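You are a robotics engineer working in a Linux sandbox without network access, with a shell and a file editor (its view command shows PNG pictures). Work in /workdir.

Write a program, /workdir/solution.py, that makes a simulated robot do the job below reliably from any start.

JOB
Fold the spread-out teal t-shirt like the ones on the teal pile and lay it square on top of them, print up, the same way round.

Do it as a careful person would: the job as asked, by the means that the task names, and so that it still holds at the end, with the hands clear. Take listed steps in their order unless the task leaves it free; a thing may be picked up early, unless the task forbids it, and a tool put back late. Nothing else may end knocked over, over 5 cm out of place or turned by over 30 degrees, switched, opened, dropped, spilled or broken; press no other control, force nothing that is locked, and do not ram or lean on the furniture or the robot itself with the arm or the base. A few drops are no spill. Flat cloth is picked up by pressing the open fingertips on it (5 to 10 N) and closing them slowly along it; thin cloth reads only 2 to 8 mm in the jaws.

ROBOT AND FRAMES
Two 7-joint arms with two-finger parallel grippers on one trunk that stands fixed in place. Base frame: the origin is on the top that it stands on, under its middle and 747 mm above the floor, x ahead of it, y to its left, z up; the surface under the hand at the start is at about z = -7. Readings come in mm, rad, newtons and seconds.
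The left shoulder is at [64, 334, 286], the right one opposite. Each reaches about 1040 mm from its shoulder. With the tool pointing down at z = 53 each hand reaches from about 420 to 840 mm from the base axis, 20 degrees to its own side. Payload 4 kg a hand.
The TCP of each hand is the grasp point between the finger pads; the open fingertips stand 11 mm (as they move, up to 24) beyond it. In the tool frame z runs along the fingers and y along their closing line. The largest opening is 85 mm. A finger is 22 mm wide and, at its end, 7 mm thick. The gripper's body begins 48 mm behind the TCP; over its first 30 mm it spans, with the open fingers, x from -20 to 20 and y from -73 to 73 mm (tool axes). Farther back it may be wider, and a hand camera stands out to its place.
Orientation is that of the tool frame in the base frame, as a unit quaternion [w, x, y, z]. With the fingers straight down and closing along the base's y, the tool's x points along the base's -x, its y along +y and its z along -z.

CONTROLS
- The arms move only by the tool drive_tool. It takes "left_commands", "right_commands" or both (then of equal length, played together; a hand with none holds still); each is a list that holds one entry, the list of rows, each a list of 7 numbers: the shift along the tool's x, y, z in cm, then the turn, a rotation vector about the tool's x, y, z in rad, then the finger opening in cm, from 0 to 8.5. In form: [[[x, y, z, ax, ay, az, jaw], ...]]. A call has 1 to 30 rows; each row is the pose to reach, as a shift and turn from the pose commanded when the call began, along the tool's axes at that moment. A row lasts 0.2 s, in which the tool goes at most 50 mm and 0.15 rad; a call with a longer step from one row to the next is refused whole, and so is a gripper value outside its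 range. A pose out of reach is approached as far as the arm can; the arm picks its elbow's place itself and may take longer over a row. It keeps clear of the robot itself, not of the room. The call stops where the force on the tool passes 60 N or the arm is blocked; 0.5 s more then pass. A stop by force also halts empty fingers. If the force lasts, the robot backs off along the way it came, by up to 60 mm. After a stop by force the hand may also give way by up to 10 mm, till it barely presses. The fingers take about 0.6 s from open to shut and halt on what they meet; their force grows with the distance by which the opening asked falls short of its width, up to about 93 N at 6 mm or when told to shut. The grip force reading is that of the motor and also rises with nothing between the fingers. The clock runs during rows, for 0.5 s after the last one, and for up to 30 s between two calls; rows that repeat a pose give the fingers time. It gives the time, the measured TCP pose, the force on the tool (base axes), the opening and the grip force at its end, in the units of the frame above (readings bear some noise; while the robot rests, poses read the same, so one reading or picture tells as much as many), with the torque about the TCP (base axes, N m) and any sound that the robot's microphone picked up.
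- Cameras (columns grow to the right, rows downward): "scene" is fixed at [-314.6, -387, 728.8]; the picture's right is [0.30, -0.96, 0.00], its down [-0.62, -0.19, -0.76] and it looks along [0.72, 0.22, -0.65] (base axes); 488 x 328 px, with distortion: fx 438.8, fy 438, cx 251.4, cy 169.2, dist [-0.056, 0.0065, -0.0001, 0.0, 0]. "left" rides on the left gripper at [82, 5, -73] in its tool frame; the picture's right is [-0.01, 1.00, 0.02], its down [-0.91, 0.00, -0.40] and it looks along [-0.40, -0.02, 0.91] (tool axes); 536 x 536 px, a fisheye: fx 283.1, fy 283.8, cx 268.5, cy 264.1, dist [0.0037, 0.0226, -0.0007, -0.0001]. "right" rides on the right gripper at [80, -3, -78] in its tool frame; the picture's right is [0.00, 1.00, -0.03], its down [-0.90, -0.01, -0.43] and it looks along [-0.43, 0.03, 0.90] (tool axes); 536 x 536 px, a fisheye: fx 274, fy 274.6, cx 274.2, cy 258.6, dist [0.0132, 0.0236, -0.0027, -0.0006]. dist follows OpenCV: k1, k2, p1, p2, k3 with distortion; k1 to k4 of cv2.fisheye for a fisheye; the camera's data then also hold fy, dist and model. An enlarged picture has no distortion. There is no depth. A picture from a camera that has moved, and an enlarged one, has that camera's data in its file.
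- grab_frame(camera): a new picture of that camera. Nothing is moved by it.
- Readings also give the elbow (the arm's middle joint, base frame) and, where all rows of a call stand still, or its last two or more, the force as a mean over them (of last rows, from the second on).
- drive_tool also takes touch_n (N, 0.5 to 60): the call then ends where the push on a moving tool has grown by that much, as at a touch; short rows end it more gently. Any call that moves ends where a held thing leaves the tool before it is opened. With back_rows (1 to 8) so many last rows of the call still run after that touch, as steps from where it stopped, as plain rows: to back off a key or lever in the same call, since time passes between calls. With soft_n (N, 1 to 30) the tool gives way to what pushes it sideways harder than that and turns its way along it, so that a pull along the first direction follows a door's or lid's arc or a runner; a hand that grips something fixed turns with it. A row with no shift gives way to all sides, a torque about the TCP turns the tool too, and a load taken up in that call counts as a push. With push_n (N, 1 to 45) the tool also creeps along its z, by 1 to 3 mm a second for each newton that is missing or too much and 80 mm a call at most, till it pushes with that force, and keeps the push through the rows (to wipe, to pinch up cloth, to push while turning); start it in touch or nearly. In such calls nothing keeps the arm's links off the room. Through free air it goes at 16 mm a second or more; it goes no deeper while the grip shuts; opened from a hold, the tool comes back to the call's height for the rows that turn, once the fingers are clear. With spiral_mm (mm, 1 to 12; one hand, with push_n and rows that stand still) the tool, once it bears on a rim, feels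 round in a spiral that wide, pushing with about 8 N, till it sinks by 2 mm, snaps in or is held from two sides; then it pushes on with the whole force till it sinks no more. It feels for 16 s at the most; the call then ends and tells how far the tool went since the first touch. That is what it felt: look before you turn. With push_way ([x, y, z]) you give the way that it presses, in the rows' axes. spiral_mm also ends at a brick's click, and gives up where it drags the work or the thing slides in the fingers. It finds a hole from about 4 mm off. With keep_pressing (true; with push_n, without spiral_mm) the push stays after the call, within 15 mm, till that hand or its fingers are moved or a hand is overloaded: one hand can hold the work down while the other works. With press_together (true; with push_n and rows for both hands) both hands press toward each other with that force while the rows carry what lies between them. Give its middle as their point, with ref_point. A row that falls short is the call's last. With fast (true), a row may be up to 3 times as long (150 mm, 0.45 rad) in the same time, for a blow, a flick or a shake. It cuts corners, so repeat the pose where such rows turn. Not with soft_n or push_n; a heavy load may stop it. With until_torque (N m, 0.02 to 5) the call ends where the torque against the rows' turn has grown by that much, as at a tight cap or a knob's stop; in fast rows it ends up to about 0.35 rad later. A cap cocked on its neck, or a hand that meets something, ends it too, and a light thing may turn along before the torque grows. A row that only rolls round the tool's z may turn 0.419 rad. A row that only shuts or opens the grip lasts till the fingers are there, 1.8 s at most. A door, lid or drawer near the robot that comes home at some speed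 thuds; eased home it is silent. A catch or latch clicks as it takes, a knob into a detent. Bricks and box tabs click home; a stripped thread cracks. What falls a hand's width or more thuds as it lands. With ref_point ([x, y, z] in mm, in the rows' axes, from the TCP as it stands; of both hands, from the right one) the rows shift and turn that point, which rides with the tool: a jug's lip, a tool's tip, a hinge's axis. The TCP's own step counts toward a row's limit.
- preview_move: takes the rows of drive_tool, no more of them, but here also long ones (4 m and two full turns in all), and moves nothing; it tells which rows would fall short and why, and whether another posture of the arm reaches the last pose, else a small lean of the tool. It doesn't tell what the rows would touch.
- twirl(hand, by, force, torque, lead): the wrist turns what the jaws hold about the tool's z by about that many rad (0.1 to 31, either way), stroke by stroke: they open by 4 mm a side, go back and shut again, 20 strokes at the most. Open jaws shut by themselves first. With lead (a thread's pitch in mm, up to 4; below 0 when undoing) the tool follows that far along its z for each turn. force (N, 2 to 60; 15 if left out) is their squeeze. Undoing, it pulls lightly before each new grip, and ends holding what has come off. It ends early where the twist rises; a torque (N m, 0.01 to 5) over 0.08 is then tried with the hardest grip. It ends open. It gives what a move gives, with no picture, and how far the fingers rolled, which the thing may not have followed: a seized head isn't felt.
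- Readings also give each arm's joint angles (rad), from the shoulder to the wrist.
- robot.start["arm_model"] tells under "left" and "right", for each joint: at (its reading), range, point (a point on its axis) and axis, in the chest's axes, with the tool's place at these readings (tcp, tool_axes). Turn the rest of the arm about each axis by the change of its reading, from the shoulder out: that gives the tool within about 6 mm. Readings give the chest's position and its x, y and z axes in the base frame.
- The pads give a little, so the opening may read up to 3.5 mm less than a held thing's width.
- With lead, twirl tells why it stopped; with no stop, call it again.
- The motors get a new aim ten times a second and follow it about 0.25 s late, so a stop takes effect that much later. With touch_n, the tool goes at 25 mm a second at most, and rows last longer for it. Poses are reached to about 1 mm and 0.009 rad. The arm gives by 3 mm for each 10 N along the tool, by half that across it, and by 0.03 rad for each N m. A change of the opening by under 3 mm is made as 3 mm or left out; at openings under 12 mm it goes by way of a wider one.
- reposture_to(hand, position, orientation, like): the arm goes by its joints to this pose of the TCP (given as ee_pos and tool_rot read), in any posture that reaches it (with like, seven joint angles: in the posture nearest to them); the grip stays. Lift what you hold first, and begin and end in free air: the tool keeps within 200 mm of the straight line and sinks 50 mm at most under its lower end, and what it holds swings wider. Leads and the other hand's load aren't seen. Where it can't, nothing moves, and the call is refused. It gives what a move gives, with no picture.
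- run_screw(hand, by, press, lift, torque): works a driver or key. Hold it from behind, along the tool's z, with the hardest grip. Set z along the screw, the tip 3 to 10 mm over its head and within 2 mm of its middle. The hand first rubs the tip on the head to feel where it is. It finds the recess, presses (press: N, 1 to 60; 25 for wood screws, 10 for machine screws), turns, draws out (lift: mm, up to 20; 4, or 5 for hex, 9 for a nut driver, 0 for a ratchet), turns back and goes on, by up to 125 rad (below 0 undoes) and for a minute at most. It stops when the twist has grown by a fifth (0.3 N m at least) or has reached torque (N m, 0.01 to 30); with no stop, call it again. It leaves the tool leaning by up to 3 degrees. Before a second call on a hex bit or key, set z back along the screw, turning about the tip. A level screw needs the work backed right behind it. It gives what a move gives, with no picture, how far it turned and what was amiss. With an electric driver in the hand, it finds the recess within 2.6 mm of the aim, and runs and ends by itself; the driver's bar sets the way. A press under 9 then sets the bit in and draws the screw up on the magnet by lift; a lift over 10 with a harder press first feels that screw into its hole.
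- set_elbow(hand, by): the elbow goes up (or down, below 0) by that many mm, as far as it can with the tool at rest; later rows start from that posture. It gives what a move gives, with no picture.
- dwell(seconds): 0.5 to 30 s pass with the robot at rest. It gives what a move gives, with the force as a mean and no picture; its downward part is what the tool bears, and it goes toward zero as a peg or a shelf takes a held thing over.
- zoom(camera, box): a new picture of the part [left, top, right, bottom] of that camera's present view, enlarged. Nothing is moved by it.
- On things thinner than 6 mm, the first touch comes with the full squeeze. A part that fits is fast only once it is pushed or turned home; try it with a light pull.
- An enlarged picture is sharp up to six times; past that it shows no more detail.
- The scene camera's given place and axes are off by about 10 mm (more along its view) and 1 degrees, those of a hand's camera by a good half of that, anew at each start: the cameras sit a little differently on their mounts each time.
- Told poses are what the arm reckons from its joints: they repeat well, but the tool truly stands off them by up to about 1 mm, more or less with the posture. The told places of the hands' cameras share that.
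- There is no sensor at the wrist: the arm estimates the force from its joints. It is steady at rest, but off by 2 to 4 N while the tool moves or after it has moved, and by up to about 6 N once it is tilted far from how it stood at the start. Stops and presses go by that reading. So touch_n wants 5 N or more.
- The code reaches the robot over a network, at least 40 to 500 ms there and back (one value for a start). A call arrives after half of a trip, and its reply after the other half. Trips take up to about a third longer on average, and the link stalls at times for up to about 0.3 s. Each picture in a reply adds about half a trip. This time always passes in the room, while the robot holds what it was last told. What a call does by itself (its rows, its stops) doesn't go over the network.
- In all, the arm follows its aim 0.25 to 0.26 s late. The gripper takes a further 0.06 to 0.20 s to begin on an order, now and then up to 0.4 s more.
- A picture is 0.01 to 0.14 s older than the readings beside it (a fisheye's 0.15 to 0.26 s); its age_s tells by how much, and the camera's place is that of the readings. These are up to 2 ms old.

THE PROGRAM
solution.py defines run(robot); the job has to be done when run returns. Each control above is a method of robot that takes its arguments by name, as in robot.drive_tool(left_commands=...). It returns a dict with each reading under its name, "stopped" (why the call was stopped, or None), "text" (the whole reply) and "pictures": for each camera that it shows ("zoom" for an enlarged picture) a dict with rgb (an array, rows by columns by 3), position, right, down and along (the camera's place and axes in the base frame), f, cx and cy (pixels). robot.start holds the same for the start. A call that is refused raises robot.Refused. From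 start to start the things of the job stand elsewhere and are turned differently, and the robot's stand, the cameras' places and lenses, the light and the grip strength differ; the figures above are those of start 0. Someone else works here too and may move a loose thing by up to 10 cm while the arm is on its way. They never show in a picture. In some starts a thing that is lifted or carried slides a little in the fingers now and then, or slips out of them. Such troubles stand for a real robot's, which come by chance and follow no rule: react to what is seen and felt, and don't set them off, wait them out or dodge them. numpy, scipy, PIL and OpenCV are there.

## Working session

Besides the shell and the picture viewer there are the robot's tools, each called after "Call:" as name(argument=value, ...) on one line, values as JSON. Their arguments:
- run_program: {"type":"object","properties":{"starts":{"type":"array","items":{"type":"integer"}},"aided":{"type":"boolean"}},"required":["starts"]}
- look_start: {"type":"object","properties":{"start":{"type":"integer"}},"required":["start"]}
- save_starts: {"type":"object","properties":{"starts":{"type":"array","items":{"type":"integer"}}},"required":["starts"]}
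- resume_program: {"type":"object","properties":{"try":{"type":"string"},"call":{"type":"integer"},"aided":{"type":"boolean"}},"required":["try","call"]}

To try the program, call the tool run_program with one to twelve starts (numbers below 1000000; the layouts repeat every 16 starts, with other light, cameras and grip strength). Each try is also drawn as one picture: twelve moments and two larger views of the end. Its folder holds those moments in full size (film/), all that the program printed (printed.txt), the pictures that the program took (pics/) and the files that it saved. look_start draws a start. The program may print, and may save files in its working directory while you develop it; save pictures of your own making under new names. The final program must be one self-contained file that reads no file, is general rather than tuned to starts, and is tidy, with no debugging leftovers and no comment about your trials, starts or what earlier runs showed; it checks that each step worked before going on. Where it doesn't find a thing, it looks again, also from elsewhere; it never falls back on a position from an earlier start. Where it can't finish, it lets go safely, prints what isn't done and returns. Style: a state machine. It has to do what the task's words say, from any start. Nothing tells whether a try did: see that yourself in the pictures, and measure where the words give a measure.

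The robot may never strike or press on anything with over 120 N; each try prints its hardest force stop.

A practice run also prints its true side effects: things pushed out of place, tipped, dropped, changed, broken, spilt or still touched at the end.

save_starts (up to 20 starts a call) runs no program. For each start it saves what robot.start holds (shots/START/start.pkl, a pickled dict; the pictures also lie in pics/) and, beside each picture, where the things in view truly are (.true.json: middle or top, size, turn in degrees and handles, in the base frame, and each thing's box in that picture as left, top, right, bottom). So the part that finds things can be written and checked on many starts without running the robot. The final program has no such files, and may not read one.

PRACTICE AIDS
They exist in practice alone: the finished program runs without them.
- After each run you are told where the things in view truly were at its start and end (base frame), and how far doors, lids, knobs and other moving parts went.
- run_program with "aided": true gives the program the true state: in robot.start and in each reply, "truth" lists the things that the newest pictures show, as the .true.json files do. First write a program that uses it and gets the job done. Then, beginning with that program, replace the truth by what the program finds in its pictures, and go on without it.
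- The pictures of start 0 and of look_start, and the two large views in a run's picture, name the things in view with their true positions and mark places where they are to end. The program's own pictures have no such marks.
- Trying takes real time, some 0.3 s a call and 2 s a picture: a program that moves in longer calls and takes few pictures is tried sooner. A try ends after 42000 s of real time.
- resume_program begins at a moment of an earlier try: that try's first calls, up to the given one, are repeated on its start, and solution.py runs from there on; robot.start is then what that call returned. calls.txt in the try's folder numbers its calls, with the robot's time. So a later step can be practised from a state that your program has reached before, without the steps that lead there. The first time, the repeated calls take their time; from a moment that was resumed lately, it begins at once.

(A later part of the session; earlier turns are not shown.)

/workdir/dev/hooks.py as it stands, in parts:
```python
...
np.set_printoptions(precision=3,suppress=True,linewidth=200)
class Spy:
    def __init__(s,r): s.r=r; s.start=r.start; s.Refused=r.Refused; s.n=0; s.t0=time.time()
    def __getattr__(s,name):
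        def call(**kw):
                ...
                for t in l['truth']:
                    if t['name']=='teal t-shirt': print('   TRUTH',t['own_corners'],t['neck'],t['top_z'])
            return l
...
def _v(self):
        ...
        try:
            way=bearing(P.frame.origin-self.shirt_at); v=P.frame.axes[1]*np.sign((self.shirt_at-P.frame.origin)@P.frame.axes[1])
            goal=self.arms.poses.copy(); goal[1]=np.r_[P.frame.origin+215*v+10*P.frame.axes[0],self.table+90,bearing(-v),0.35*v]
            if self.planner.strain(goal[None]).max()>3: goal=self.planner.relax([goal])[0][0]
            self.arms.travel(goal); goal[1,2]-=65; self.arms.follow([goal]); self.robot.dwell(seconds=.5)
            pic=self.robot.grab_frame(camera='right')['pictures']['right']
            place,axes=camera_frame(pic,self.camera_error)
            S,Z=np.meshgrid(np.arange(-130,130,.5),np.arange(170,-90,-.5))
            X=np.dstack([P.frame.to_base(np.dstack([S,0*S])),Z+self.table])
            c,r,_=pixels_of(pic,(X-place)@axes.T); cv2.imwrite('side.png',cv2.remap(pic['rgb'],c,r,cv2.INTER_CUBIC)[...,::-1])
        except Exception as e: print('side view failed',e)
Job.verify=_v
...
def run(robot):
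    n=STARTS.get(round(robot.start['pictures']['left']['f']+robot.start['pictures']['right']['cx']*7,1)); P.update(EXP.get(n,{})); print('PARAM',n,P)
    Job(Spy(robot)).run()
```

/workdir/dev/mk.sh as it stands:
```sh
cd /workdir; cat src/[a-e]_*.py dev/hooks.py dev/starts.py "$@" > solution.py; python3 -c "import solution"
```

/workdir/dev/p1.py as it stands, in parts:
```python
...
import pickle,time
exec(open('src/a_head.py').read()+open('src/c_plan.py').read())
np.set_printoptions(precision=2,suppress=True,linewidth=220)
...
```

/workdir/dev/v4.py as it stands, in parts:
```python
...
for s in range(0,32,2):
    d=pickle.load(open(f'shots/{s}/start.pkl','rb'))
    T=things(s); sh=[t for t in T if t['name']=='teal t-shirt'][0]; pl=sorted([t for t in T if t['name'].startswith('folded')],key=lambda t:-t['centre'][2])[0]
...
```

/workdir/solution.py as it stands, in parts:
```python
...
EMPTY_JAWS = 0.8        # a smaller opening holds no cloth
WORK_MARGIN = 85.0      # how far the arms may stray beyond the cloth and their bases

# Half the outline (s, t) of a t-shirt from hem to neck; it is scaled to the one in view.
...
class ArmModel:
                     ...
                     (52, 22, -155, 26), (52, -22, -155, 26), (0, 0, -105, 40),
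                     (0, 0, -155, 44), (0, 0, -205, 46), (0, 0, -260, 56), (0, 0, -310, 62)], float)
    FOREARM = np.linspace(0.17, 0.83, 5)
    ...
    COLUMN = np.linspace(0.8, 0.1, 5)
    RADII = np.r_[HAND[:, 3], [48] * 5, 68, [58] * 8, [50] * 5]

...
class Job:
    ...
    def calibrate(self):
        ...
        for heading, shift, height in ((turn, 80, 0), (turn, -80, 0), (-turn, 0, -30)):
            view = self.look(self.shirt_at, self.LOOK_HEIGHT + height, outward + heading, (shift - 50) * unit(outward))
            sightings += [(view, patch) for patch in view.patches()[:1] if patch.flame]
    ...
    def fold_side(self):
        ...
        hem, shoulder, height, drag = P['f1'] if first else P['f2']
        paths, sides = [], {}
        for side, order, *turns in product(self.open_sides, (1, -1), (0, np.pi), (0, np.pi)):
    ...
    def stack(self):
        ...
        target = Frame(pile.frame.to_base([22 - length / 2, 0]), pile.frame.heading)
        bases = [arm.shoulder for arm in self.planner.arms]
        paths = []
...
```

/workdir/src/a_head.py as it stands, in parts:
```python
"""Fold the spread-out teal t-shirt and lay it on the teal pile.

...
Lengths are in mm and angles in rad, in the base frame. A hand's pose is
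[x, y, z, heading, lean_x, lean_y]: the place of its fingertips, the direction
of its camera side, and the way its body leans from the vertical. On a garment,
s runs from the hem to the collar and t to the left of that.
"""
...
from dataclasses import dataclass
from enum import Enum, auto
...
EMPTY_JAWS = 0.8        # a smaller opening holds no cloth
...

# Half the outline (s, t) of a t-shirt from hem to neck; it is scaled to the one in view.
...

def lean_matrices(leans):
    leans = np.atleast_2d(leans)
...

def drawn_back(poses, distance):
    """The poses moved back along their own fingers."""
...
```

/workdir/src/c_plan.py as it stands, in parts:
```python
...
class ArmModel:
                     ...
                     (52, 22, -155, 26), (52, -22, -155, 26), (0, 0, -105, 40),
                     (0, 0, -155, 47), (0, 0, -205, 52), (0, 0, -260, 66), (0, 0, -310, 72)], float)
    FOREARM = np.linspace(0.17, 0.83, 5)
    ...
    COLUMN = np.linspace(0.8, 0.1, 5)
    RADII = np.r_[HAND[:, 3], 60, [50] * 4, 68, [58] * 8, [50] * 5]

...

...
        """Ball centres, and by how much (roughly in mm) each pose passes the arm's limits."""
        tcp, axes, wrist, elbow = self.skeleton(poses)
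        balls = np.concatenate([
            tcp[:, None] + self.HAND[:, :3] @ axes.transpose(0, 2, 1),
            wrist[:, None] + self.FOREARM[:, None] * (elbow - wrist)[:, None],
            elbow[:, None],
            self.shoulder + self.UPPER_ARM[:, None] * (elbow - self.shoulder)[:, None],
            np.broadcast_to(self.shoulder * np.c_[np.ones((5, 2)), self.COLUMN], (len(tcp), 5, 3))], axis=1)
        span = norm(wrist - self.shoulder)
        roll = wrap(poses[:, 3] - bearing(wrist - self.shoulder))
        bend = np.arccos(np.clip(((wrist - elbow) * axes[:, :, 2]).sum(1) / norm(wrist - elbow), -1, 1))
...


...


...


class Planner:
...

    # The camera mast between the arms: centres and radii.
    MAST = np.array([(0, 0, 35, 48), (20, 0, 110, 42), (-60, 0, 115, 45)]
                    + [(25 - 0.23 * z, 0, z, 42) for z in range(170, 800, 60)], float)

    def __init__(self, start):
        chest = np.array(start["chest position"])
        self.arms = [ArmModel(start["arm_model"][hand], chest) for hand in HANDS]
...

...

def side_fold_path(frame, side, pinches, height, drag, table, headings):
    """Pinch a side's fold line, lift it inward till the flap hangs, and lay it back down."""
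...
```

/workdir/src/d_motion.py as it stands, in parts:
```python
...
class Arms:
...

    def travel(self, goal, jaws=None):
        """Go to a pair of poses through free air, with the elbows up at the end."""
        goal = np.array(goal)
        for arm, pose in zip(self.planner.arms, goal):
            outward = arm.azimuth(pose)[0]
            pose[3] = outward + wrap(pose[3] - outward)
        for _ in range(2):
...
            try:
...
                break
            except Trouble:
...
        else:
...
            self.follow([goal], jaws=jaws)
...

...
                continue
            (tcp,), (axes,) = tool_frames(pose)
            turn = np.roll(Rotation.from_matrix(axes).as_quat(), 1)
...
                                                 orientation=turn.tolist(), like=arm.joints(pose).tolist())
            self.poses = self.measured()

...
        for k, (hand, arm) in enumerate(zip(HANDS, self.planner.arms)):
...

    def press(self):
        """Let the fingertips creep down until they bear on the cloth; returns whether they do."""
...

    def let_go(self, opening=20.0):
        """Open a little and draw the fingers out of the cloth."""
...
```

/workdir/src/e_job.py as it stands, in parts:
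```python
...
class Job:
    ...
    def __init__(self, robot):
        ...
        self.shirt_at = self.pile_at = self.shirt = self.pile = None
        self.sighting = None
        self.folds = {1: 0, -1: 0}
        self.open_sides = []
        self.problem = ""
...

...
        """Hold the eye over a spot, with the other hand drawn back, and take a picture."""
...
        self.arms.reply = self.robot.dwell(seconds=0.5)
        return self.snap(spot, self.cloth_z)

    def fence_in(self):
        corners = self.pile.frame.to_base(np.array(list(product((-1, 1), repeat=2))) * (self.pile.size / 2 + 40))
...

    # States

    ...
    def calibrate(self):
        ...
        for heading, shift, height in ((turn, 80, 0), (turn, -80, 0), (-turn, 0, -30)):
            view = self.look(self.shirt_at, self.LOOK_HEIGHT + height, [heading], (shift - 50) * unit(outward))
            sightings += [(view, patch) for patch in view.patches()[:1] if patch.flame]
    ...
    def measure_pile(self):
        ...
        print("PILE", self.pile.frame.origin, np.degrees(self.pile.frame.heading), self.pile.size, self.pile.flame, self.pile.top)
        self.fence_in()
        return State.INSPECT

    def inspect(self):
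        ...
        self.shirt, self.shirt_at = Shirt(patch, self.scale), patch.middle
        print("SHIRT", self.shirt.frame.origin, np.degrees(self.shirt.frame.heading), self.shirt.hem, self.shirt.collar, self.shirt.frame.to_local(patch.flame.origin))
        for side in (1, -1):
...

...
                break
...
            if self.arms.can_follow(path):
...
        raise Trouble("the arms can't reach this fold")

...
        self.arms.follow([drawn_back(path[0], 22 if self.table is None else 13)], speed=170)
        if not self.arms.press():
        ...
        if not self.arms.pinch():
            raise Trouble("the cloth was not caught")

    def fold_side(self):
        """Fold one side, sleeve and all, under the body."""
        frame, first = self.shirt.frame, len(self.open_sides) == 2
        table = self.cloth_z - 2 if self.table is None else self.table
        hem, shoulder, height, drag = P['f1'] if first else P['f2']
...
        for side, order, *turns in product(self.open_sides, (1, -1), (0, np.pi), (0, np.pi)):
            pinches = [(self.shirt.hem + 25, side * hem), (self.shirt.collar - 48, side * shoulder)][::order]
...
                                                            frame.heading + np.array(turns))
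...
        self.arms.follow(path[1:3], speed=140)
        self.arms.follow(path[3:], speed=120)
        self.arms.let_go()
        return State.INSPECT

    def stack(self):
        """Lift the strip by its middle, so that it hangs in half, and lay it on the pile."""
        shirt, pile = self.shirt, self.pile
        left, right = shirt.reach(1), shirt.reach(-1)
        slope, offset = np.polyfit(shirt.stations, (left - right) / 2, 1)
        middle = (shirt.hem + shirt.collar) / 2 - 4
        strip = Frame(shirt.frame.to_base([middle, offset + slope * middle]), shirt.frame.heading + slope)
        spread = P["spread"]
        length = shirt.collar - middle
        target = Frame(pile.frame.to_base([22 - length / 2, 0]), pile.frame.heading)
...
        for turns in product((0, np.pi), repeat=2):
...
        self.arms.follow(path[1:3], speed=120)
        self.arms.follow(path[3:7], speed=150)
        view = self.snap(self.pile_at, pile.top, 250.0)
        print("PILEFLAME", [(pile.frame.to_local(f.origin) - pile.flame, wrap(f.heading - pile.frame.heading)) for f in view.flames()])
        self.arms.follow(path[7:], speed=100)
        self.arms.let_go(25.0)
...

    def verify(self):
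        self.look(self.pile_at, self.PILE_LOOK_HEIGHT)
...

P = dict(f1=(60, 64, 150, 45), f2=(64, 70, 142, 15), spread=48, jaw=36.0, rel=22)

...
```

View /workdir/pics/m.png

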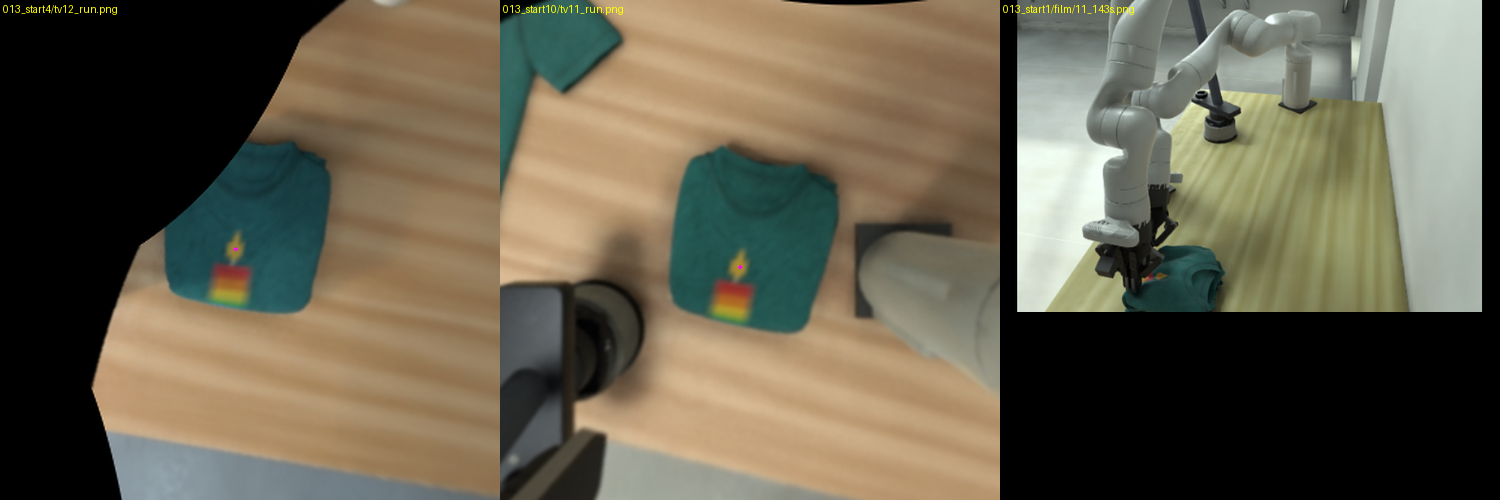

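```bash
cd /workdir && grep -n "def route" src/c_plan.py && python3 - <<'EOF'
import re
p='src/c_plan.py'; s=open(p).read()
a=s.index("    def balls_and_strain"); b=s.index("def side_fold_path")
s=s[:a]+'''    def balls_and_strain(self, poses, gap):
        """Ball centres, and by how much (roughly in mm) each pose passes the arm's limits."""
        tcp, axes, wrist, elbow = self.skeleton(poses)
        balls = np.concatenate([
            tcp[:, None] + self.HAND[:, :3] @ axes.transpose(0, 2, 1),
            wrist[:, None] + self.FOREARM[:, None] * (elbow - wrist)[:, None],
            elbow[:, None],
            self.shoulder + self.UPPER_ARM[:, None] * (elbow - self.shoulder)[:, None],
            np.broadcast_to(self.shoulder * np.c_[np.ones((5, 2)), self.COLUMN], (len(tcp), 5, 3))], axis=1)
        span = norm(wrist - self.shoulder)
        roll = wrap(poses[:, 3] - bearing(wrist - self.shoulder))
        bend = np.arccos(np.clip(((wrist - elbow) * axes[:, :, 2]).sum(1) / norm(wrist - elbow), -1, 1))
        own = clearance(balls[:, :9], self.RADII[:9], balls[:, -13:], self.RADII[-13:])
        return balls, excess(np.c_[self.nearest + 14 - span, span - self.upper - self.fore + 10,
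                                   100 * (abs(roll) - 2.8), 200 * (bend - 1.95), gap - own])


def clearance(balls, radii, others, other_radii):
    """The smallest gap between two sets of balls."""
    squares = (balls ** 2).sum(2)[:, :, None] + (others ** 2).sum(2)[:, None] - 2 * balls @ others.transpose(0, 2, 1)
    return (np.sqrt(excess(squares)) - radii[:, None] - other_radii).min(axis=(1, 2))


def beyond(fence, balls, radii):
    """How far each ball reaches out of a convex fence."""
    return (balls[..., :2] @ fence[:, :2].T + fence[:, 2]).max(2) + radii


class Planner:
    """Leans and routes the hands so that both arms reach their poses and stay clear of things."""

    # The camera mast between the arms: centres and radii.
    MAST = np.array([(0, 0, 35, 48), (20, 0, 110, 42), (-60, 0, 115, 45)]
                    + [(25 - 0.23 * z, 0, z, 42) for z in range(170, 800, 60)], float)

    def __init__(self, start):
        chest = np.array(start["chest position"])
        self.arms = [ArmModel(start["arm_model"][hand], chest) for hand in HANDS]
        self.bases = np.array([arm.shoulder[:2] for arm in self.arms])
        self.low_fence = self.high_fence = None

    def work_around(self, points):
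        """Keep the arms near these points: down low, off other things, and up high, off the room."""
        bases = np.vstack([self.bases + 45 * unit(angle) for angle in np.arange(8) * np.pi / 4])
        self.low_fence = ConvexHull(points).equations
        self.high_fence = ConvexHull(np.vstack([points, bases, bases - [200, 0]])).equations

    def strain(self, pairs, gap):
        """For pairs of poses (n, 2, 6): the amounts by which they break each limit."""
        parts, chains = [], []
        for arm, poses in zip(self.arms, pairs.transpose(1, 0, 2)):
            balls, own = arm.balls_and_strain(poses, gap)
            outer, radii = balls[:, :17], arm.RADII[:17]
            undersides = outer[..., 2] - radii
            astray = np.minimum(beyond(self.low_fence, outer, radii) - LOW_MARGIN, TALL_THINGS - undersides)
            parts += [own, gap - clearance(outer, radii, self.MAST[None, :, :3], self.MAST[:, 3]),
                      beyond(self.high_fence, outer, radii).max(1) - HIGH_MARGIN, astray.max(1),
                      poses[:, 2] + 15 - undersides[:, 1:].min(1)]
            chains.append(balls)
        parts.append(gap - clearance(chains[0], ArmModel.RADII, chains[1], ArmModel.RADII))
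        return excess(np.column_stack(parts))

    def relax(self, pairs, gap, pinch=False):
        """Adjust the leans along a path; returns the path and its cost.

        With pinch, the first poses keep both fingertips level with each other.
        """
        pairs = np.array(pairs, float)
        count = len(pairs)
        wanted = pairs[:, :, 4:].ravel()
        rules = [np.eye(4 * count) * 10, np.kron(np.diff(np.eye(count), axis=0), np.eye(4)) * 12]
        if pinch:
            level = np.zeros((2, 4 * count))
            for k in range(2):
                level[k, 2 * k:2 * k + 2] = 600 * unit(pairs[0, k, 3] + np.pi / 2)
            rules.append(level)
        rules = np.vstack(rules)
        probes = np.zeros((5, 1, 2, 6))
        probes[1:, 0, :, 4:] = 0.01 * np.eye(4).reshape(4, 2, 2)
        change, best = np.zeros(4 * count), (None, np.inf)
        for damping in np.geomspace(300, 30000, 16):
            pairs[:, :, 4:] = (wanted + change).reshape(count, 2, 2)
            strain = self.strain((pairs + probes).reshape(-1, 2, 6), gap).reshape(5, count, -1)
            cost = np.sqrt(((strain[0] ** 2).sum() + ((rules @ change) ** 2).sum()) / count) + strain[0].max()
            if cost < best[1]:
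                best = pairs.copy(), cost
            if cost < 0.1:
                break
            slopes = (strain[1:] - strain[0]).transpose(1, 0, 2) / 0.01
            hessian = rules.T @ rules
            gradient = hessian @ change + np.einsum("nij,nj->ni", slopes, strain[0]).ravel()
            for i, slope in enumerate(slopes):
                hessian[4 * i:4 * i + 4, 4 * i:4 * i + 4] += slope @ slope.T
            change -= np.clip(np.linalg.solve(hessian + damping * np.eye(4 * count), gradient), -0.15, 0.15)
        return best

    def to_polar(self, pairs):
        """Poses with the distance and the direction from each hand's own base in place of x and y."""
        out = pairs[..., :2] - self.bases
        return np.concatenate([norm(out)[..., None], bearing(out)[..., None], pairs[..., 2:]], axis=-1)

    def from_polar(self, pairs):
        out = pairs[..., :1] * np.stack([np.cos(pairs[..., 1]), np.sin(pairs[..., 1])], axis=-1)
        return np.concatenate([self.bases + out, pairs[..., 2:]], axis=-1)

    def route(self, start, goal):
        """Waypoints through free air, by two corners at which each hand may draw back toward its base."""
        ends = self.to_polar(np.array([start, goal]))
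        homes = ends * [0, 0, 0, 1, 0, 0] + [[220, -0.3, 330, -0.3, 0, 0], [220, 0.3, 330, 0.3, 0, 0]]
        homes[..., 3] -= ends[..., 1]
        shares = np.array(list(product((0.15, 0.55, 1.0), repeat=4))).reshape(-1, 2, 2, 1)
        corners = np.concatenate([[np.linspace(*ends, 4)[1:3]], ends + shares * (homes - ends)])
        blend = excess(1 - abs(np.linspace(0, 3, 19)[:, None] - np.arange(4)))
        floor = np.minimum(ends[..., 2].min(0), 130)
        dice = np.random.default_rng(0)
        for scale in np.geomspace(1.5, 0.3, 10):
            paths = self.from_polar(np.einsum("sk,kij->sij", blend[:, ::3], ends)
                                    + np.einsum("sk,nkij->nsij", blend[:, 1:3], corners))
            strain = self.strain(paths.reshape(-1, 2, 6), ROUTE_GAP).reshape(len(paths), len(blend), -1)
            strain = excess(strain - strain[:, [0, -1]].max(1, keepdims=True) * blend[:, ::3].sum(1)[:, None])
            effort = ((np.diff(paths, axis=1) * [1, 1, 1, 200, 600, 600]) ** 2).sum(axis=(1, 2, 3))
            costs = (strain ** 2).sum(axis=(1, 2)) + (excess(floor - paths[..., 2]) ** 2).sum(axis=(1, 2))
            best = (costs + 0.002 * effort).argmin()
            if costs[best] < 20:
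                break
            nudges = dice.normal(size=(60, 2, 2, 6)) * (dice.random((60, 2, 2, 6)) < 0.25)
            nudges[0] = 0
            corners = corners[best] + scale * nudges * [40, 0.12, 40, 0.3, 0.1, 0.1]
        if strain[best].max() > ROUTE_GAP:
            raise Trouble("there is no clear way for the arms")
        return paths[best, 1:]


'''+s[b:]
s=s.replace("(0, 0, -155, 44), (0, 0, -205, 46), (0, 0, -260, 56), (0, 0, -310, 62)]","(0, 0, -155, 47), (0, 0, -205, 52), (0, 0, -260, 66), (0, 0, -310, 72)]")
s=s.replace("RADII = np.r_[HAND[:, 3], [48] * 5,","RADII = np.r_[HAND[:, 3], 60, [50] * 4,")
open(p,'w').write(s)

p='src/a_head.py'; s=open(p).read()
s=s.replace("WORK_MARGIN = 85.0      # how far the arms may stray beyond the cloth and their bases\n","""TALL_THINGS = 290.0     # other things on the table end below this
LOW_MARGIN = 110.0      # below that, how far the arms may stray beyond the cloth
HIGH_MARGIN = 95.0      # and anywhere, beyond the cloth and their own bases
WORK_GAPS = (10.0, 22.0, 34.0)  # clearances to try within the robot while it holds cloth
ROUTE_GAP = 40.0        # and while it doesn't
""")
open(p,'w').write(s)

p='src/d_motion.py'; s=open(p).read()
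a=s.index("    def travel"); b=s.index("    def press")
s=s[:a]+'''    def travel(self, goal, jaws=None):
        """Go to a pair of poses through free air, with the elbows up at the end."""
        goal = np.array(goal)
        for arm, pose in zip(self.planner.arms, goal):
            outward = arm.azimuth(pose)[0]
            pose[3] = outward + wrap(pose[3] - outward)
        for _ in range(2):
            route = self.planner.route(self.poses, goal)
            try:
                self.follow(route, jaws=jaws)
                break
            except Trouble:
                self.raise_elbows(5)
        else:
            self.reposture(goal)
            self.follow([goal], jaws=jaws)
        self.raise_elbows(35)

    def reposture(self, goal):
        """Have the robot find its own way for each hand that is not at the goal."""
        for k, (hand, arm, pose) in enumerate(zip(HANDS, self.planner.arms, goal)):
            if norm((pose - self.poses[k]) * [1, 1, 1, 100, 300, 300]) < 15:
                continue
            (tcp,), (axes,) = tool_frames(pose)
            turn = np.roll(Rotation.from_matrix(axes).as_quat(), 1)
            self.reply = self.robot.reposture_to(hand=hand, position=(tcp + 30 * UP).tolist(),
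                                                 orientation=turn.tolist(), like=arm.joints(pose).tolist())
            self.poses = self.measured()

    def raise_elbows(self, allowed_swing):
        """Bring back up each elbow that has swung to a side."""
        for k, (hand, arm) in enumerate(zip(HANDS, self.planner.arms)):
            if norm(arm.skeleton(self.poses[k])[3][0] - self.read("elbow")[k]) > allowed_swing:
                with suppress(self.robot.Refused):
                    self.reply = self.robot.set_elbow(hand=hand, by=150.0)

'''+s[b:]
open(p,'w').write(s)
p='src/a_head.py'; s=open(p).read()
s=s.replace("from dataclasses","from contextlib import suppress\nfrom dataclasses")
open(p,'w').write(s)

p='src/e_job.py'; s=open(p).read()
a=s.index("    def look(self"); b=s.index("    def fence_in")
s=s[:a]+'''    def look(self, spot, height, rolls=np.linspace(-2.1, 2.1, 7), offset=(0, 0)):
        """Hold the eye over a spot, with the other hand drawn back, and take a picture."""
        bases, now, pairs = self.planner.bases, self.arms.poses, []
        for roll, swing, other_roll in product(rolls, np.linspace(-1.2, 1.2, 7), (-1.8, 0.0, 1.8)):
            heading = bearing(spot + offset - bases[1]) + roll
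            pairs.append([np.r_[bases[0] + 215 * unit(swing), self.LOOK_HEIGHT, swing + other_roll, 0, 0],
                          np.r_[spot + offset - 40 * unit(heading), self.cloth_z + height, heading, 0, 0]])
        pairs = np.array(pairs)
        effort = norm((pairs - now)[..., :4] * [1, 1, 0, 150]).sum(1)
        best = (self.planner.strain(pairs, ROUTE_GAP).sum(1) + 0.01 * effort).argmin()
        self.arms.travel(self.planner.relax([pairs[best]], WORK_GAPS[1])[0][0])
        self.arms.reply = self.robot.dwell(seconds=0.5)
        return self.snap(spot, self.cloth_z)

'''+s[b:]
s=s.replace("self.LOOK_HEIGHT + height, outward + heading, (shift","self.LOOK_HEIGHT + height, [heading], (shift")
a=s.index("    def take_hold"); b=s.index("        self.arms.follow([drawn_back(path[0], 22")
s=s[:a]+'''    def approach(self, options, opening):
        """Go above the start of the easiest path that the arms can follow; returns its key and the path."""
        plans = [(*self.planner.relax(path, WORK_GAPS[0], pinch=True), key, 0) for key, path in options.items()]
        for _ in range(7):
            plans.sort(key=lambda plan: plan[1])
            path, cost, key, level = plans.pop(0)
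            print("PLAN", key, level, round(cost, 1), path[0].round(2).tolist())
            if cost > 40:
                break
            self.arms.travel(drawn_back(path[0], 95), jaws=opening)
            if self.arms.can_follow(path):
                return key, path
            if level + 1 < len(WORK_GAPS):
                plans.append((*self.planner.relax(options[key], WORK_GAPS[level + 1], pinch=True), key, level + 1))
        raise Trouble("the arms can't reach this fold")

    def take_hold(self, path):
        """Pinch the cloth at the start of the path."""
'''+s[b:]
s=s.replace("""            raise Trouble("the cloth was not caught")
        return path
""","""            raise Trouble("the cloth was not caught")
""")
a=s.index("        paths, sides = [], {}"); b=s.index("        self.arms.follow(path[1:3], speed=140)")
s=s[:a]+'''        options = {}
        for side, order, *turns in product(self.open_sides, (1, -1), (0, np.pi), (0, np.pi)):
            pinches = [(self.shirt.hem + 25, side * hem), (self.shirt.collar - 48, side * shoulder)][::order]
            options[(side, order, *turns)] = side_fold_path(frame, side, pinches, height, drag, table,
                                                            frame.heading + np.array(turns))
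        (side, *_), path = self.approach(options, 26.0)
        self.take_hold(path)
        self.folds[side] += 1
'''+s[b:]
a=s.index("        bases = [arm.shoulder for arm in self.planner.arms]"); b=s.index("        self.arms.follow(path[1:3], speed=120)")
s=s[:a]+'''        options = {}
        for turns in product((0, np.pi), repeat=2):
            options[turns] = np.array(stacking_path(strip, spread, length - 18, self.table, target, pile.top,
                                                    self.planner.bases))
            options[turns][:, :, 3] += turns
        _, path = self.approach(options, P['jaw'])
        self.take_hold(path)
'''+s[b:]
open(p,'w').write(s)
EOF
cat > dev/fake.py <<'EOF'
"""offline dry run of the motion plans of all layouts"""
import sys;sys.path.insert(0,'dev')
import io,contextlib
with contextlib.redirect_stdout(io.StringIO()): from v1 import things
import pickle,time,glob
exec(''.join(open(f).read() for f in sorted(glob.glob('src/[a-e]_*.py'))))
np.set_printoptions(precision=2,suppress=True,linewidth=220)
names=['near','far','roll','bend','own','mast','fence','astray','low']; names=['L'+n for n in names]+['R'+n for n in names]+['arms']
def rep(Pl,p,gap):
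    s=Pl.strain(p,gap); return ' '.join(f"{names[i]}@{s[:,i].argmax()}:{s[:,i].max():.0f}" for i in range(len(names)) if s[:,i].max()>2.5)
class R:
    Refused=KeyError
    def dwell(s,**k): return s.start
class Stop(Exception): pass
real=print
def print(*a): 
    if a[0]=='PLAN': real('  plan',a[1][:2] if len(a[1])>2 else np.array(a[1]),a[3],end=' ')
def travel(self,goal,jaws=None):
    goal=np.array(goal)
    for arm, pose in zip(self.planner.arms, goal):
        outward = arm.azimuth(pose)[0]; pose[3] = outward + wrap(pose[3] - outward)
    t=time.time(); r=self.planner.route(self.poses,goal); real(f'[{len(self.spaced(r,46,.145))} {time.time()-t:.1f}s {rep(self.planner,r,15)}]',end=''); self.poses=goal
Arms.travel=travel; Job.snap=lambda *a:None
def th(self,path):
    real(' path:',rep(self.planner,path,10),'lean',norm(path[0,:,4:]),end=' '); self.arms.poses=drawn_back(path[-1],40)+[0,0,40,0,0,0]; raise Stop
Job.take_hold=th
for s in map(int,sys.argv[1:]):
    T=things(s); sh=[t for t in T if t['name']=='teal t-shirt'][0]; pl=sorted([t for t in T if t['name'].startswith('folded')],key=lambda t:-t['centre'][2])[0]
    c=np.array(sh['own_corners'])[:,:2]; O=(c[0]+c[1])/2; a=bearing(np.array(sh['neck'][:2])-O); F=Frame(O,a)
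    PF=Frame(np.array(pl['centre'][:2]),np.radians(pl['yaw']+90))
    r=R(); r.start=pickle.load(open(f'shots/{s}/start.pkl','rb')); J=Job(r); J.table=0.; J.scale=np.array([.977,.977])
    J.pile=Pile(PF,np.array([173,160.]),None,None,34.); J.sighting=(None,Patch(F.to_base(SHIRT*.977),0,0,0)); J.fence_in()
    class S: pass
    S.frame=F; S.hem=0; S.collar=351; S.stations=Shirt.STATIONS; S.reach=lambda k:np.full(16,65.); S.scale=J.scale; J.shirt=S
    real('\nstart',s,end=' '); 
    try:
      J.look(F.to_base([180,0]),340); J.look(PF.origin,250); J.look(F.to_base([180,0]),340); real()
      for J.open_sides,f in (([1,-1],J.fold_side),([1],J.fold_side),([-1],J.fold_side),([],J.stack)):
        try: f()
        except Stop: J.look(*((F.to_base([180,0]),340) if J.open_sides else (PF.origin,250))); real()
    except Trouble as e: real('TROUBLE',e)
EOF
python3 dev/fake.py 0 4 5 9 10 14
```

```text
143:    def route(self, start, goal):

start 0 [18 0.1s Rfence@0:36][18 0.0s ][18 0.0s ]
  plan (1, -1) 0.0 [24 0.0s ]Traceback (most recent call last):
  File "/workdir/dev/fake.py", line 39, in <module>
    try: f()
         ~^^
  File "<string>", line 886, in fold_side
  File "<string>", line 858, in approach
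  File "<string>", line 627, in can_follow
AttributeError: 'R' object has no attribute 'preview_move'
```

```bash
cd /workdir && sed -i 's/^Arms.travel=travel;/Arms.travel=travel; Arms.can_follow=lambda *a:True;/' dev/fake.py && python3 dev/fake.py 0 4 5 9 10 14
```

```text
start 0 [18 0.1s Rfence@0:36][18 0.0s ][18 0.0s ]
  plan (1, -1) 0.0 [24 0.0s ] path:  lean [0. 0.] [48 0.2s Lroll@6:8]
  plan (1, 1) 0.0 [18 0.0s ] path:  lean [0. 0.] [18 0.0s ]
  plan (-1, 1) 0.2 [24 0.0s ] path:  lean [0. 0.] [24 0.0s arms@0:4]
  plan [0 0] 4.5 [24 0.1s Lastray@17:6] path:  lean [0.53 0.01] [18 0.0s ]

start 4 [24 0.1s Lfence@0:79 Rfence@0:141 Rastray@0:44][18 0.0s ][18 0.0s ]
  plan (1, 1) 0.0 [36 0.0s ] path:  lean [0. 0.] [18 0.1s ]
  plan (1, 1) 0.0 [36 0.0s ] path:  lean [0. 0.] [18 0.1s ]
  plan (-1, 1) 0.5 [18 0.0s ] path:  lean [0. 0.] [18 0.0s ]
  plan [0 0] 18.3 [18 0.0s Lfence@16:3 Lastray@17:23] path: Lastray@0:5 Rnear@0:7 arms@0:12 lean [0.59 0.12] [28 0.1s ]

start 5 [18 0.0s Lfence@0:54][18 0.0s ][18 0.0s ]
  plan (-1, -1) 2.3 [24 0.0s arms@17:12] path:  lean [0.   0.28] [36 0.3s Lroll@9:7 Lfence@11:3]
  plan (1, -1) 2.6 [18 0.1s arms@17:4] path:  lean [0.   0.29] [18 0.1s ]
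  plan (-1, -1) 2.4 [18 0.0s ] path:  lean [0.   0.28] [18 0.0s ]
  plan [0 0] 3.2 [18 0.0s ] path:  lean [0.29 0.27] [18 0.0s ]

start 9 [18 0.0s Rfence@0:4][18 0.0s ][18 0.0s ]
  plan (1, -1) 3.6 [48 0.1s Lastray@11:4 arms@17:38] path:  lean [0.   0.39] [18 0.1s ]
  plan (1, -1) 3.7 [18 0.1s arms@17:38] path:  lean [0.   0.39] [18 0.1s ]
  plan (-1, -1) 4.4 [18 0.1s arms@17:39] path:  lean [0.03 0.42] [18 0.0s ]
  plan [0 0] 3.4 [18 0.0s ] path:  lean [0.28 0.29] [18 0.0s ]

start 10 [35 0.0s Lfence@0:23][18 0.0s ][18 0.0s ]
  plan (-1, 1) 3.4 [42 0.1s arms@17:32] path:  lean [0.37 0.  ] [18 0.1s ]
  plan (1, -1) 3.4 [24 0.1s arms@17:38] path:  lean [0.08 0.28] [36 0.2s ]
  plan (-1, 1) 3.3 [24 0.1s arms@17:30] path:  lean [0.36 0.  ] [30 0.1s ]
  plan [3.14 3.14] 10.9 [18 0.0s ] path: Llow@10:4 Rnear@8:3 Rastray@10:3 arms@10:4 lean [0.26 0.31] [36 0.1s ]

start 14 [18 0.0s ][18 0.0s ][18 0.0s ]
  plan (-1, -1) 4.5 [30 0.0s arms@17:39] path:  lean [0.03 0.43] [42 0.3s Lroll@7:13]
  plan (1, -1) 4.0 [36 0.1s arms@17:38] path:  lean [0.02 0.41] [42 0.3s Lroll@9:3]
  plan (-1, -1) 4.4 [18 0.1s arms@17:39] path:  lean [0.03 0.42] [18 0.1s ]
  plan [0 0] 3.3 [18 0.0s ] path:  lean [0.29 0.28] [18 0.0s ]
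```

```bash
cd /workdir && python3 - <<'EOF'
p='src/a_head.py'; s=open(p).read()
s=s.replace("""[x, y, z, heading, lean_x, lean_y]: the place of its fingertips, the direction
of its camera side, and the way its body leans from the vertical. On a garment,
s runs from the hem to the collar and t to the left of that.""","""[x, y, z, heading, pitch, tilt]: the place of its fingertips, the direction of
its camera side, and how far its body leans that way and to the left of it. On
a garment, s runs from the hem to the collar and t to the left of that.""")
a=s.index("def lean_matrices"); b=s.index("def drawn_back")
s=s[:a]+'''def hand_pose(place, z, heading, lean=(0, 0)):
    """A pose whose lean is given as a level vector in the base frame."""
    return np.r_[place, z, heading, Frame(np.zeros(2), heading).to_local(lean)]


def tool_frames(poses):
    """TCP positions and tool axes (as columns) of hand poses."""
    poses = np.atleast_2d(poses)
    axes = Rotation.from_euler("ZXY", poses[:, [3, 5, 4]] * [1, -1, 1]).as_matrix() * [1, -1, -1]
    return poses[:, :3] - TIP * axes[:, :, 2], axes


def pose_of(tcp, quaternion):
    axes = Rotation.from_quat(np.roll(quaternion, -1)).as_matrix()
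    heading, tilt, pitch = Rotation.from_matrix(axes * [1, -1, -1]).as_euler("ZXY")
    return np.r_[tcp + TIP * axes[:, 2], heading, pitch, -tilt]


'''+s[b:]
open(p,'w').write(s)

p='src/c_plan.py'; s=open(p).read()
a=s.index("    def relax"); b=s.index("        probes = np.zeros")
s=s[:a]+'''    def relax(self, pairs, gap, steady=0.0):
        """Adjust the leans along a path; returns the path and its cost.

        A path of several poses pinches at its second one. There both fingertips
        of a hand stay level, and steady weighs any change of that lean later on.
        """
        pairs = np.array(pairs, float)
        count = len(pairs)
        wanted = pairs[:, :, 4:].ravel()
        each = np.eye(count)
        rules = [np.eye(4 * count) * 10, np.kron(np.diff(each, axis=0), np.eye(4)) * 12]
        if count > 1:
            rules += [np.kron(each[1], np.diag([0, 600, 0, 600])),
                      np.kron(each[2:-1] - each[1], np.diag([steady, 0, steady, 0]))]
        rules = np.vstack(rules)
'''+s[b:]
a=s.index("def side_fold_path")
s=s[:a]+'''def side_fold_path(frame, side, pinches, height, drag, table, turns):
    """Pinch a side's fold line, lift it inward till the flap hangs, and lay it back down."""
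    outward = side * frame.axes[1]
    profile = [(0, HOVER, 0), (0, 0, 0), (-0.3 * height, 0.55 * height, 0), (-0.92 * height, height, 0),
               (-0.45 * height, 0.5 * height, 0.1), (-14, 24, 0.2), (drag, 13, 0.2), (drag + 10, HOVER, 0.1)]
    return np.array([[hand_pose(frame.to_base(pinch) + shift * outward, table + z, frame.heading + turn, lean * outward)
                      for pinch, turn in zip(pinches, turns)] for shift, z, lean in profile])


def stacking_path(strip, spread, hang, table, pile, pile_top, bases, turns):
    """Pinch across the strip, lift it, and lay it on the pile from the collar's end back.

    The origins of strip and pile are the middle of the fold, before and after.
    """
    swing = wrap(pile.heading - strip.heading)
    high = pile_top + hang + 25
    over = pile.to_base([hang + 10, 0])
    stations = [(strip.origin, z, 0) for z in (table + HOVER, table, table + hang / 2, high - 15)]
    for share in (0.25, 0.5, 0.75):
        place = strip.origin + share * (over - strip.origin)
        for base in bases:
            place[0] = max(place[0], base[0] + np.sqrt(excess(200 ** 2 - (place[1] - base[1]) ** 2)))
        stations.append((place, high, share))
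    stations.append((over, high, 1))
    for s, z in ((hang + 4, hang - 4), (92, 100), (25, 45), (2, 32), (0, P['rel']), (0, HOVER)):
        stations.append((pile.to_base([s, 0]), pile_top + z, 1))
    path = []
    extra = [0, 0, 0.6, 1, 1, 1, 1, 1, 1, 0.8, 0.2, 0, 0, 0]
    for (place, z, share), e in zip(stations, extra):
        heading = strip.heading + share * swing - np.pi / 2
        left = -unit(heading)
        path.append([hand_pose(place + k * (spread - e * P['squeeze']) * left, z, heading + turn, k * (0.1 + e * P['twist']) * left)
                     for k, turn in zip((1, -1), turns)])
    return np.array(path)
'''
open(p,'w').write(s)
p='src/a_head.py'; s=open(p).read()
s=s.replace("TALL_THINGS =","HOVER = 90.0            # height from which the hands come down to the cloth\nTALL_THINGS =")
open(p,'w').write(s)

p='src/d_motion.py'; s=open(p).read()
a=s.index("    def let_go")
s=s[:a]+'''    def let_go(self, opening, clear):
        """Open a little, draw the fingers out of the cloth and go on to the clear poses."""
        self.follow([self.poses, self.poses, drawn_back(self.poses, 22), clear], speed=160, jaws=opening)
'''
open(p,'w').write(s)

p='src/e_job.py'; s=open(p).read()
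s=s.replace("def approach(self, options, opening):","def approach(self, options, opening, steady):").replace(", pinch=True)",", steady)")
s=s.replace("self.arms.travel(drawn_back(path[0], 95), jaws=opening)","self.arms.travel(path[0], jaws=opening)").replace("self.arms.can_follow(path)","self.arms.can_follow(path[1:])")
s=s.replace("path[0].round(2).tolist()","path[1].round(2).tolist(), path[-2, :, 4:].round(2).tolist()").replace("drawn_back(path[0], 22","drawn_back(path[1], 22")
a=s.index("    def fence_in"); b=s.index("    # States")
s=s[:a]+'''    def fence_in(self, *places):
        """Add places to those that the arms may work at."""
        self.places = np.vstack([self.places, *places])
        self.planner.work_around(self.places)

'''+s[b:]
s=s.replace("        self.fence_in()\n","        self.fence_in(self.sighting[1].outline, self.pile.frame.to_base(self.pile.outline * 1.6))\n")
s=s.replace("        self.sighting = None\n","        self.sighting = None\n        self.places = np.zeros((0, 2))\n")
s=s.replace("""        print("SHIRT",""","""        self.fence_in(self.shirt.frame.to_base(SHIRT * self.scale * [1, 0.8]))
        print("SHIRT",""")
a=s.index("    def fold_side"); b=s.index("    def verify")
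s=s[:a]+'''    def fold_side(self):
        """Fold one side, sleeve and all, under the body."""
        frame, side = self.shirt.frame, self.open_sides[0]
        table = self.cloth_z - 2 if self.table is None else self.table
        hem, shoulder, height, drag = P['f2']
        if len(self.open_sides) == 2:
            # The first fold also draws the shirt away from the nearer arm's base.
            base = min(self.planner.bases, key=lambda base: norm(base - self.shirt_at))
            side = -int(np.sign(frame.to_local(base)[1]))
            hem, shoulder, height, drag = P['f1']
            drag = np.clip(375 - norm(base - self.shirt_at), drag, 100)
            self.fence_in(frame.to_base(SHIRT * self.scale * [1, 0.5] + [0, side * drag]))
        pinches = [(self.shirt.hem + 25, side * hem), (self.shirt.collar - 48, side * shoulder)]
        options = {(order, *turns): side_fold_path(frame, side, pinches[::order], height, drag, table, turns)
                   for order, *turns in product((1, -1), (0, np.pi), (0, np.pi))}
        _, path = self.approach(options, 26.0, 15.0)
        self.take_hold(path)
        self.folds[side] += 1
        self.arms.follow(path[2:4], speed=140)
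        self.arms.follow(path[4:-1], speed=120)
        self.arms.let_go(20.0, path[-1])
        return State.INSPECT

    def stack(self):
        """Lift the strip by its middle, so that it hangs in half, and lay it on the pile."""
        shirt, pile = self.shirt, self.pile
        left, right = shirt.reach(1), shirt.reach(-1)
        slope, offset = np.polyfit(shirt.stations, (left - right) / 2, 1)
        middle = (shirt.hem + shirt.collar) / 2 - 4
        strip = Frame(shirt.frame.to_base([middle, offset + slope * middle]), shirt.frame.heading + slope)
        spread = max(np.interp(middle, shirt.stations, left + right) / 2 - P['inset'], 46)
        length = shirt.collar - middle
        target = Frame(pile.frame.to_base([20 - length / 2, 0]), pile.frame.heading)
        options = {turns: stacking_path(strip, spread, length - P['jaw'] / 2, self.table, target, pile.top + 5,
                                        self.planner.bases, turns) for turns in product((0, np.pi), repeat=2)}
        _, path = self.approach(options, P['jaw'], 40.0)
        self.take_hold(path)
        self.arms.follow(path[2:4], speed=120)
        self.snap(self.pile_at, pile.top, 250.0)
        self.arms.follow(path[4:8], speed=150)
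        view = self.snap(self.pile_at, pile.top, 250.0)
        print("PILEFLAME", [(pile.frame.to_local(f.origin) - pile.flame, wrap(f.heading - pile.frame.heading)) for f in view.flames()])
        self.arms.follow(path[8:-1], speed=100)
        self.arms.let_go(25.0, path[-1])
        return State.VERIFY

'''+s[b:]
s=s.replace("spread=48, jaw=36.0, rel=22)","inset=14, jaw=36.0, rel=20, squeeze=0, twist=0)")
open(p,'w').write(s)

p='dev/hooks.py'; s=open(p).read()
a=s.index("            way=bearing"); b=s.index("        except Exception as e: print('side")
s=s[:a]+'''            v=P.frame.axes[1]
            goal=self.arms.poses.copy(); goal[0]=hand_pose(P.frame.origin+190*v+20*P.frame.axes[0],self.table+30,bearing(-v),0.95*v); goal[1,2]+=60
            if self.planner.strain(goal[None],10).max()>3: goal=self.planner.relax([goal],10)[0][0]
            self.arms.travel(goal); self.robot.dwell(seconds=.5)
            pic=self.robot.grab_frame(camera='left')['pictures']['left']
            place,axes=camera_frame(pic,np.zeros(6))
            S,Z=np.meshgrid(np.arange(-150,150,.6),np.arange(150,-150,-.6))
            X=np.dstack([P.frame.to_base(np.dstack([S,0*S])),Z+self.table])
            c,r,_=pixels_of(pic,(X-place)@axes.T); cv2.imwrite('side.png',cv2.remap(pic['rgb'],c,r,cv2.INTER_CUBIC)[...,::-1])
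'''+s[b:]
s=s.replace("class Spy:","""import builtins,traceback
def print(*a):
    with open('log.txt','a') as f: builtins.print(*a,file=f)
class Spy:""")
s=s.replace("""    Job(Spy(robot)).run()
""","""    try: Job(Spy(robot)).run()
    except Exception as e: print(traceback.format_exc()); builtins.print('FAILED',repr(e))
""")
s=s.replace("robot.start['pictures']['right']['cx']*7,1)","robot.start['pictures']['right']['cx']*7+robot.start['pictures']['right']['cy']*91,1)")
s=s.replace("""                    if t['name']=='teal t-shirt': print('   TRUTH',t['own_corners'],t['neck'],t['top_z'])""","""                    if t['name']=='teal t-shirt': print('   TRUTH',t['own_corners'],t['neck'],t['top_z'],t['centre'],t['lies_open'])
                    if t['name'].startswith('folded') and t['centre'][2]>16: print('   TPILE',t['centre'],t['yaw'])""")
open(p,'w').write(s)
p='dev/fake.py'; s=open(p).read()
s=s.replace("J.fence_in()","J.fence_in(F.to_base(SHIRT*.977),PF.to_base([(i*125,j*115) for i in (1,-1) for j in (1,-1)])); J.shirt_at=F.to_base([190,0])")
s=s.replace("norm(path[0,:,4:]),end=' '); self.arms.poses=drawn_back(path[-1],40)+[0,0,40,0,0,0]; raise Stop","path[1,:,4],path[-2,:,4:].ravel(),end=' '); self.arms.poses=path[-1]; F.origin=F.origin+(path[-2]-path[1])[0,:2]*(len(path)<10); raise Stop")
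s=s.replace("([1],J.fold_side),([-1],J.fold_side)","([1 if s==10 else -1],J.fold_side)").replace("        try: f()","        try: J.fence_in(F.to_base(SHIRT*[.98,.8])); f()")
open(p,'w').write(s)
EOF
cat > dev/sig.py <<'EOF'
import pickle,glob
T={}
for f in glob.glob('shots/*/start.pkl'):
    d=pickle.load(open(f,'rb')); T[round(d['pictures']['left']['f']+d['pictures']['right']['cx']*7+d['pictures']['right']['cy']*91,1)]=int(f.split('/')[1])
print(len(T),len(glob.glob('shots/*/start.pkl'))); open('dev/starts.py','w').write(f'STARTS={T}\nEXP={{}}\n')
EOF
python3 dev/sig.py; python3 dev/fake.py 1 2 4 5 9 10 12 14 | sed -E 's/ [0-9.]+s / /g'
```

```text
32 32

start 1 [18 Lfence@0:40][18 ][18 ]
  plan (-1, 0) 2.5 [36 ] path:  lean [0.   0.23] [-0.   -0.2   0.12 -0.21] [18 ]
  plan (-1, 3.141592653589793) 1.6 [36 ] path:  lean [0.   0.14] [-0.    0.2   0.06 -0.2 ] [36 Lroll@9:3]
  plan [0 0] 3.3 [18 arms@17:5] path:  lean [-0.37  0.15] [-0.38  0.11  0.15  0.01] [18 ]

start 2 [24 Rfence@0:60][18 ][18 ]
  plan (1, 0) 0.5 [18 ] path:  lean [ 0.01 -0.01] [ 0.03  0.15 -0.03  0.16] [24 ]
  plan (1, 0) 0.0 [24 ] path:  lean [0. 0.] [-0.  -0.2 -0.  -0.2] [24 ]
  plan [0 0] 4.2 [18 arms@17:5] path:  lean [-0.37  0.14] [-0.33  0.29  0.13 -0.08] [19 ]

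start 4 [25 Lfence@0:76 Rfence@0:144 Rastray@0:44][18 ][18 ]
  plan (1, 0) 0.5 [18 ] path:  lean [ 0.01 -0.01] [ 0.02  0.15 -0.03  0.16] [18 ]
  plan (1, 0) 0.0 [18 ] path:  lean [0. 0.] [ 0.  -0.2  0.  -0.2] [18 ]
  plan [0 0] 36.8 [24 arms@17:5] path: Lfar@13:16 Lmast@11:23 Rlow@13:5 arms@12:18 lean [-0.38  0.11] [-0.2  -0.33  0.02  0.65] [42 Lfence@4:12 Rlow@0:3 arms@0:37]

start 5 [18 Lfence@0:54][18 ][18 ]
  plan (-1, 0) 2.9 [36 ] path:  lean [0.   0.28] [-0.   -0.2   0.15 -0.19] [18 ]
  plan (-1, 3.141592653589793) 2.2 [36 ] path:  lean [0.  0.2] [-0.   0.2  0.1 -0.2] [36 ]
  plan [0 0] 2.7 [18 arms@17:5] path:  lean [-0.29  0.23] [-0.29  0.09  0.23  0.  ] [18 ]

start 9 [18 Rfence@0:9][18 ][18 ]
  plan (-1, 3.141592653589793) 4.4 [18 ] path:  lean [-0.    0.39] [ 0.03 -0.12  0.24  0.02] [42 Lroll@9:3]
  plan (-1, 3.141592653589793) 4.6 [36 ] path:  lean [-0.02  0.42] [-0.03  0.2   0.42 -0.24] [36 Lroll@8:4]
  plan [0 0] 6.2 [30 arms@17:5] path: Lmast@1:3 lean [-0.23  0.28] [-0.25  0.21  0.26 -0.02] [18 ]

start 10 [35 Lfence@0:23][18 ][18 ]
  plan (1, 0) 4.2 [36 ] path:  lean [0.37 0.  ] [ 0.21 -0.22 -0.   -0.2 ] [18 ]
  plan (-1, 0) 2.5 [24 arms@17:5] path:  lean [-0.04  0.22] [-0.06  0.21  0.26  0.04] [24 ]
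  plan [3.14 3.14] 13.7 [18 arms@17:5] path: Llow@12:4 Rnear@10:5 Rastray@12:4 arms@10:6 lean [0.52 0.01] [ 0.52 -0.55  0.11  0.38] [42 ]

start 12 [18 Lfence@0:82 Lastray@0:3][18 ][18 ]
  plan (-1, 0) 3.3 [36 ] path:  lean [-0.01  0.3 ] [-0.02 -0.19  0.14 -0.21] [18 ]
  plan (-1, 3.141592653589793) 0.5 [36 ] path:  lean [0.   0.02] [-0.    0.2   0.01 -0.2 ] [42 Lroll@8:3]
  plan [0 0] 3.6 [18 arms@17:5] path:  lean [-0.4   0.12] [-0.42  0.14  0.12  0.02] [18 ]

start 14 [18 ][18 ][18 ]
  plan (1, 3.141592653589793) 11.0 [30 arms@17:5] path: arms@3:6 lean [-0.25  0.04] [-0.08 -0.04  0.06  0.13] [48 Lroll@10:3]
  plan (-1, 3.141592653589793) 4.7 [36 ] path:  lean [-0.04  0.43] [-0.01  0.2   0.41 -0.35] [36 Lroll@9:8]
  plan [0 0] 14.4 [30 Lmast@17:5 arms@17:5] path: Lmast@1:9 arms@1:4 lean [-0.19  0.31] [-0.29  0.2   0.26  0.01] [18 ]
```

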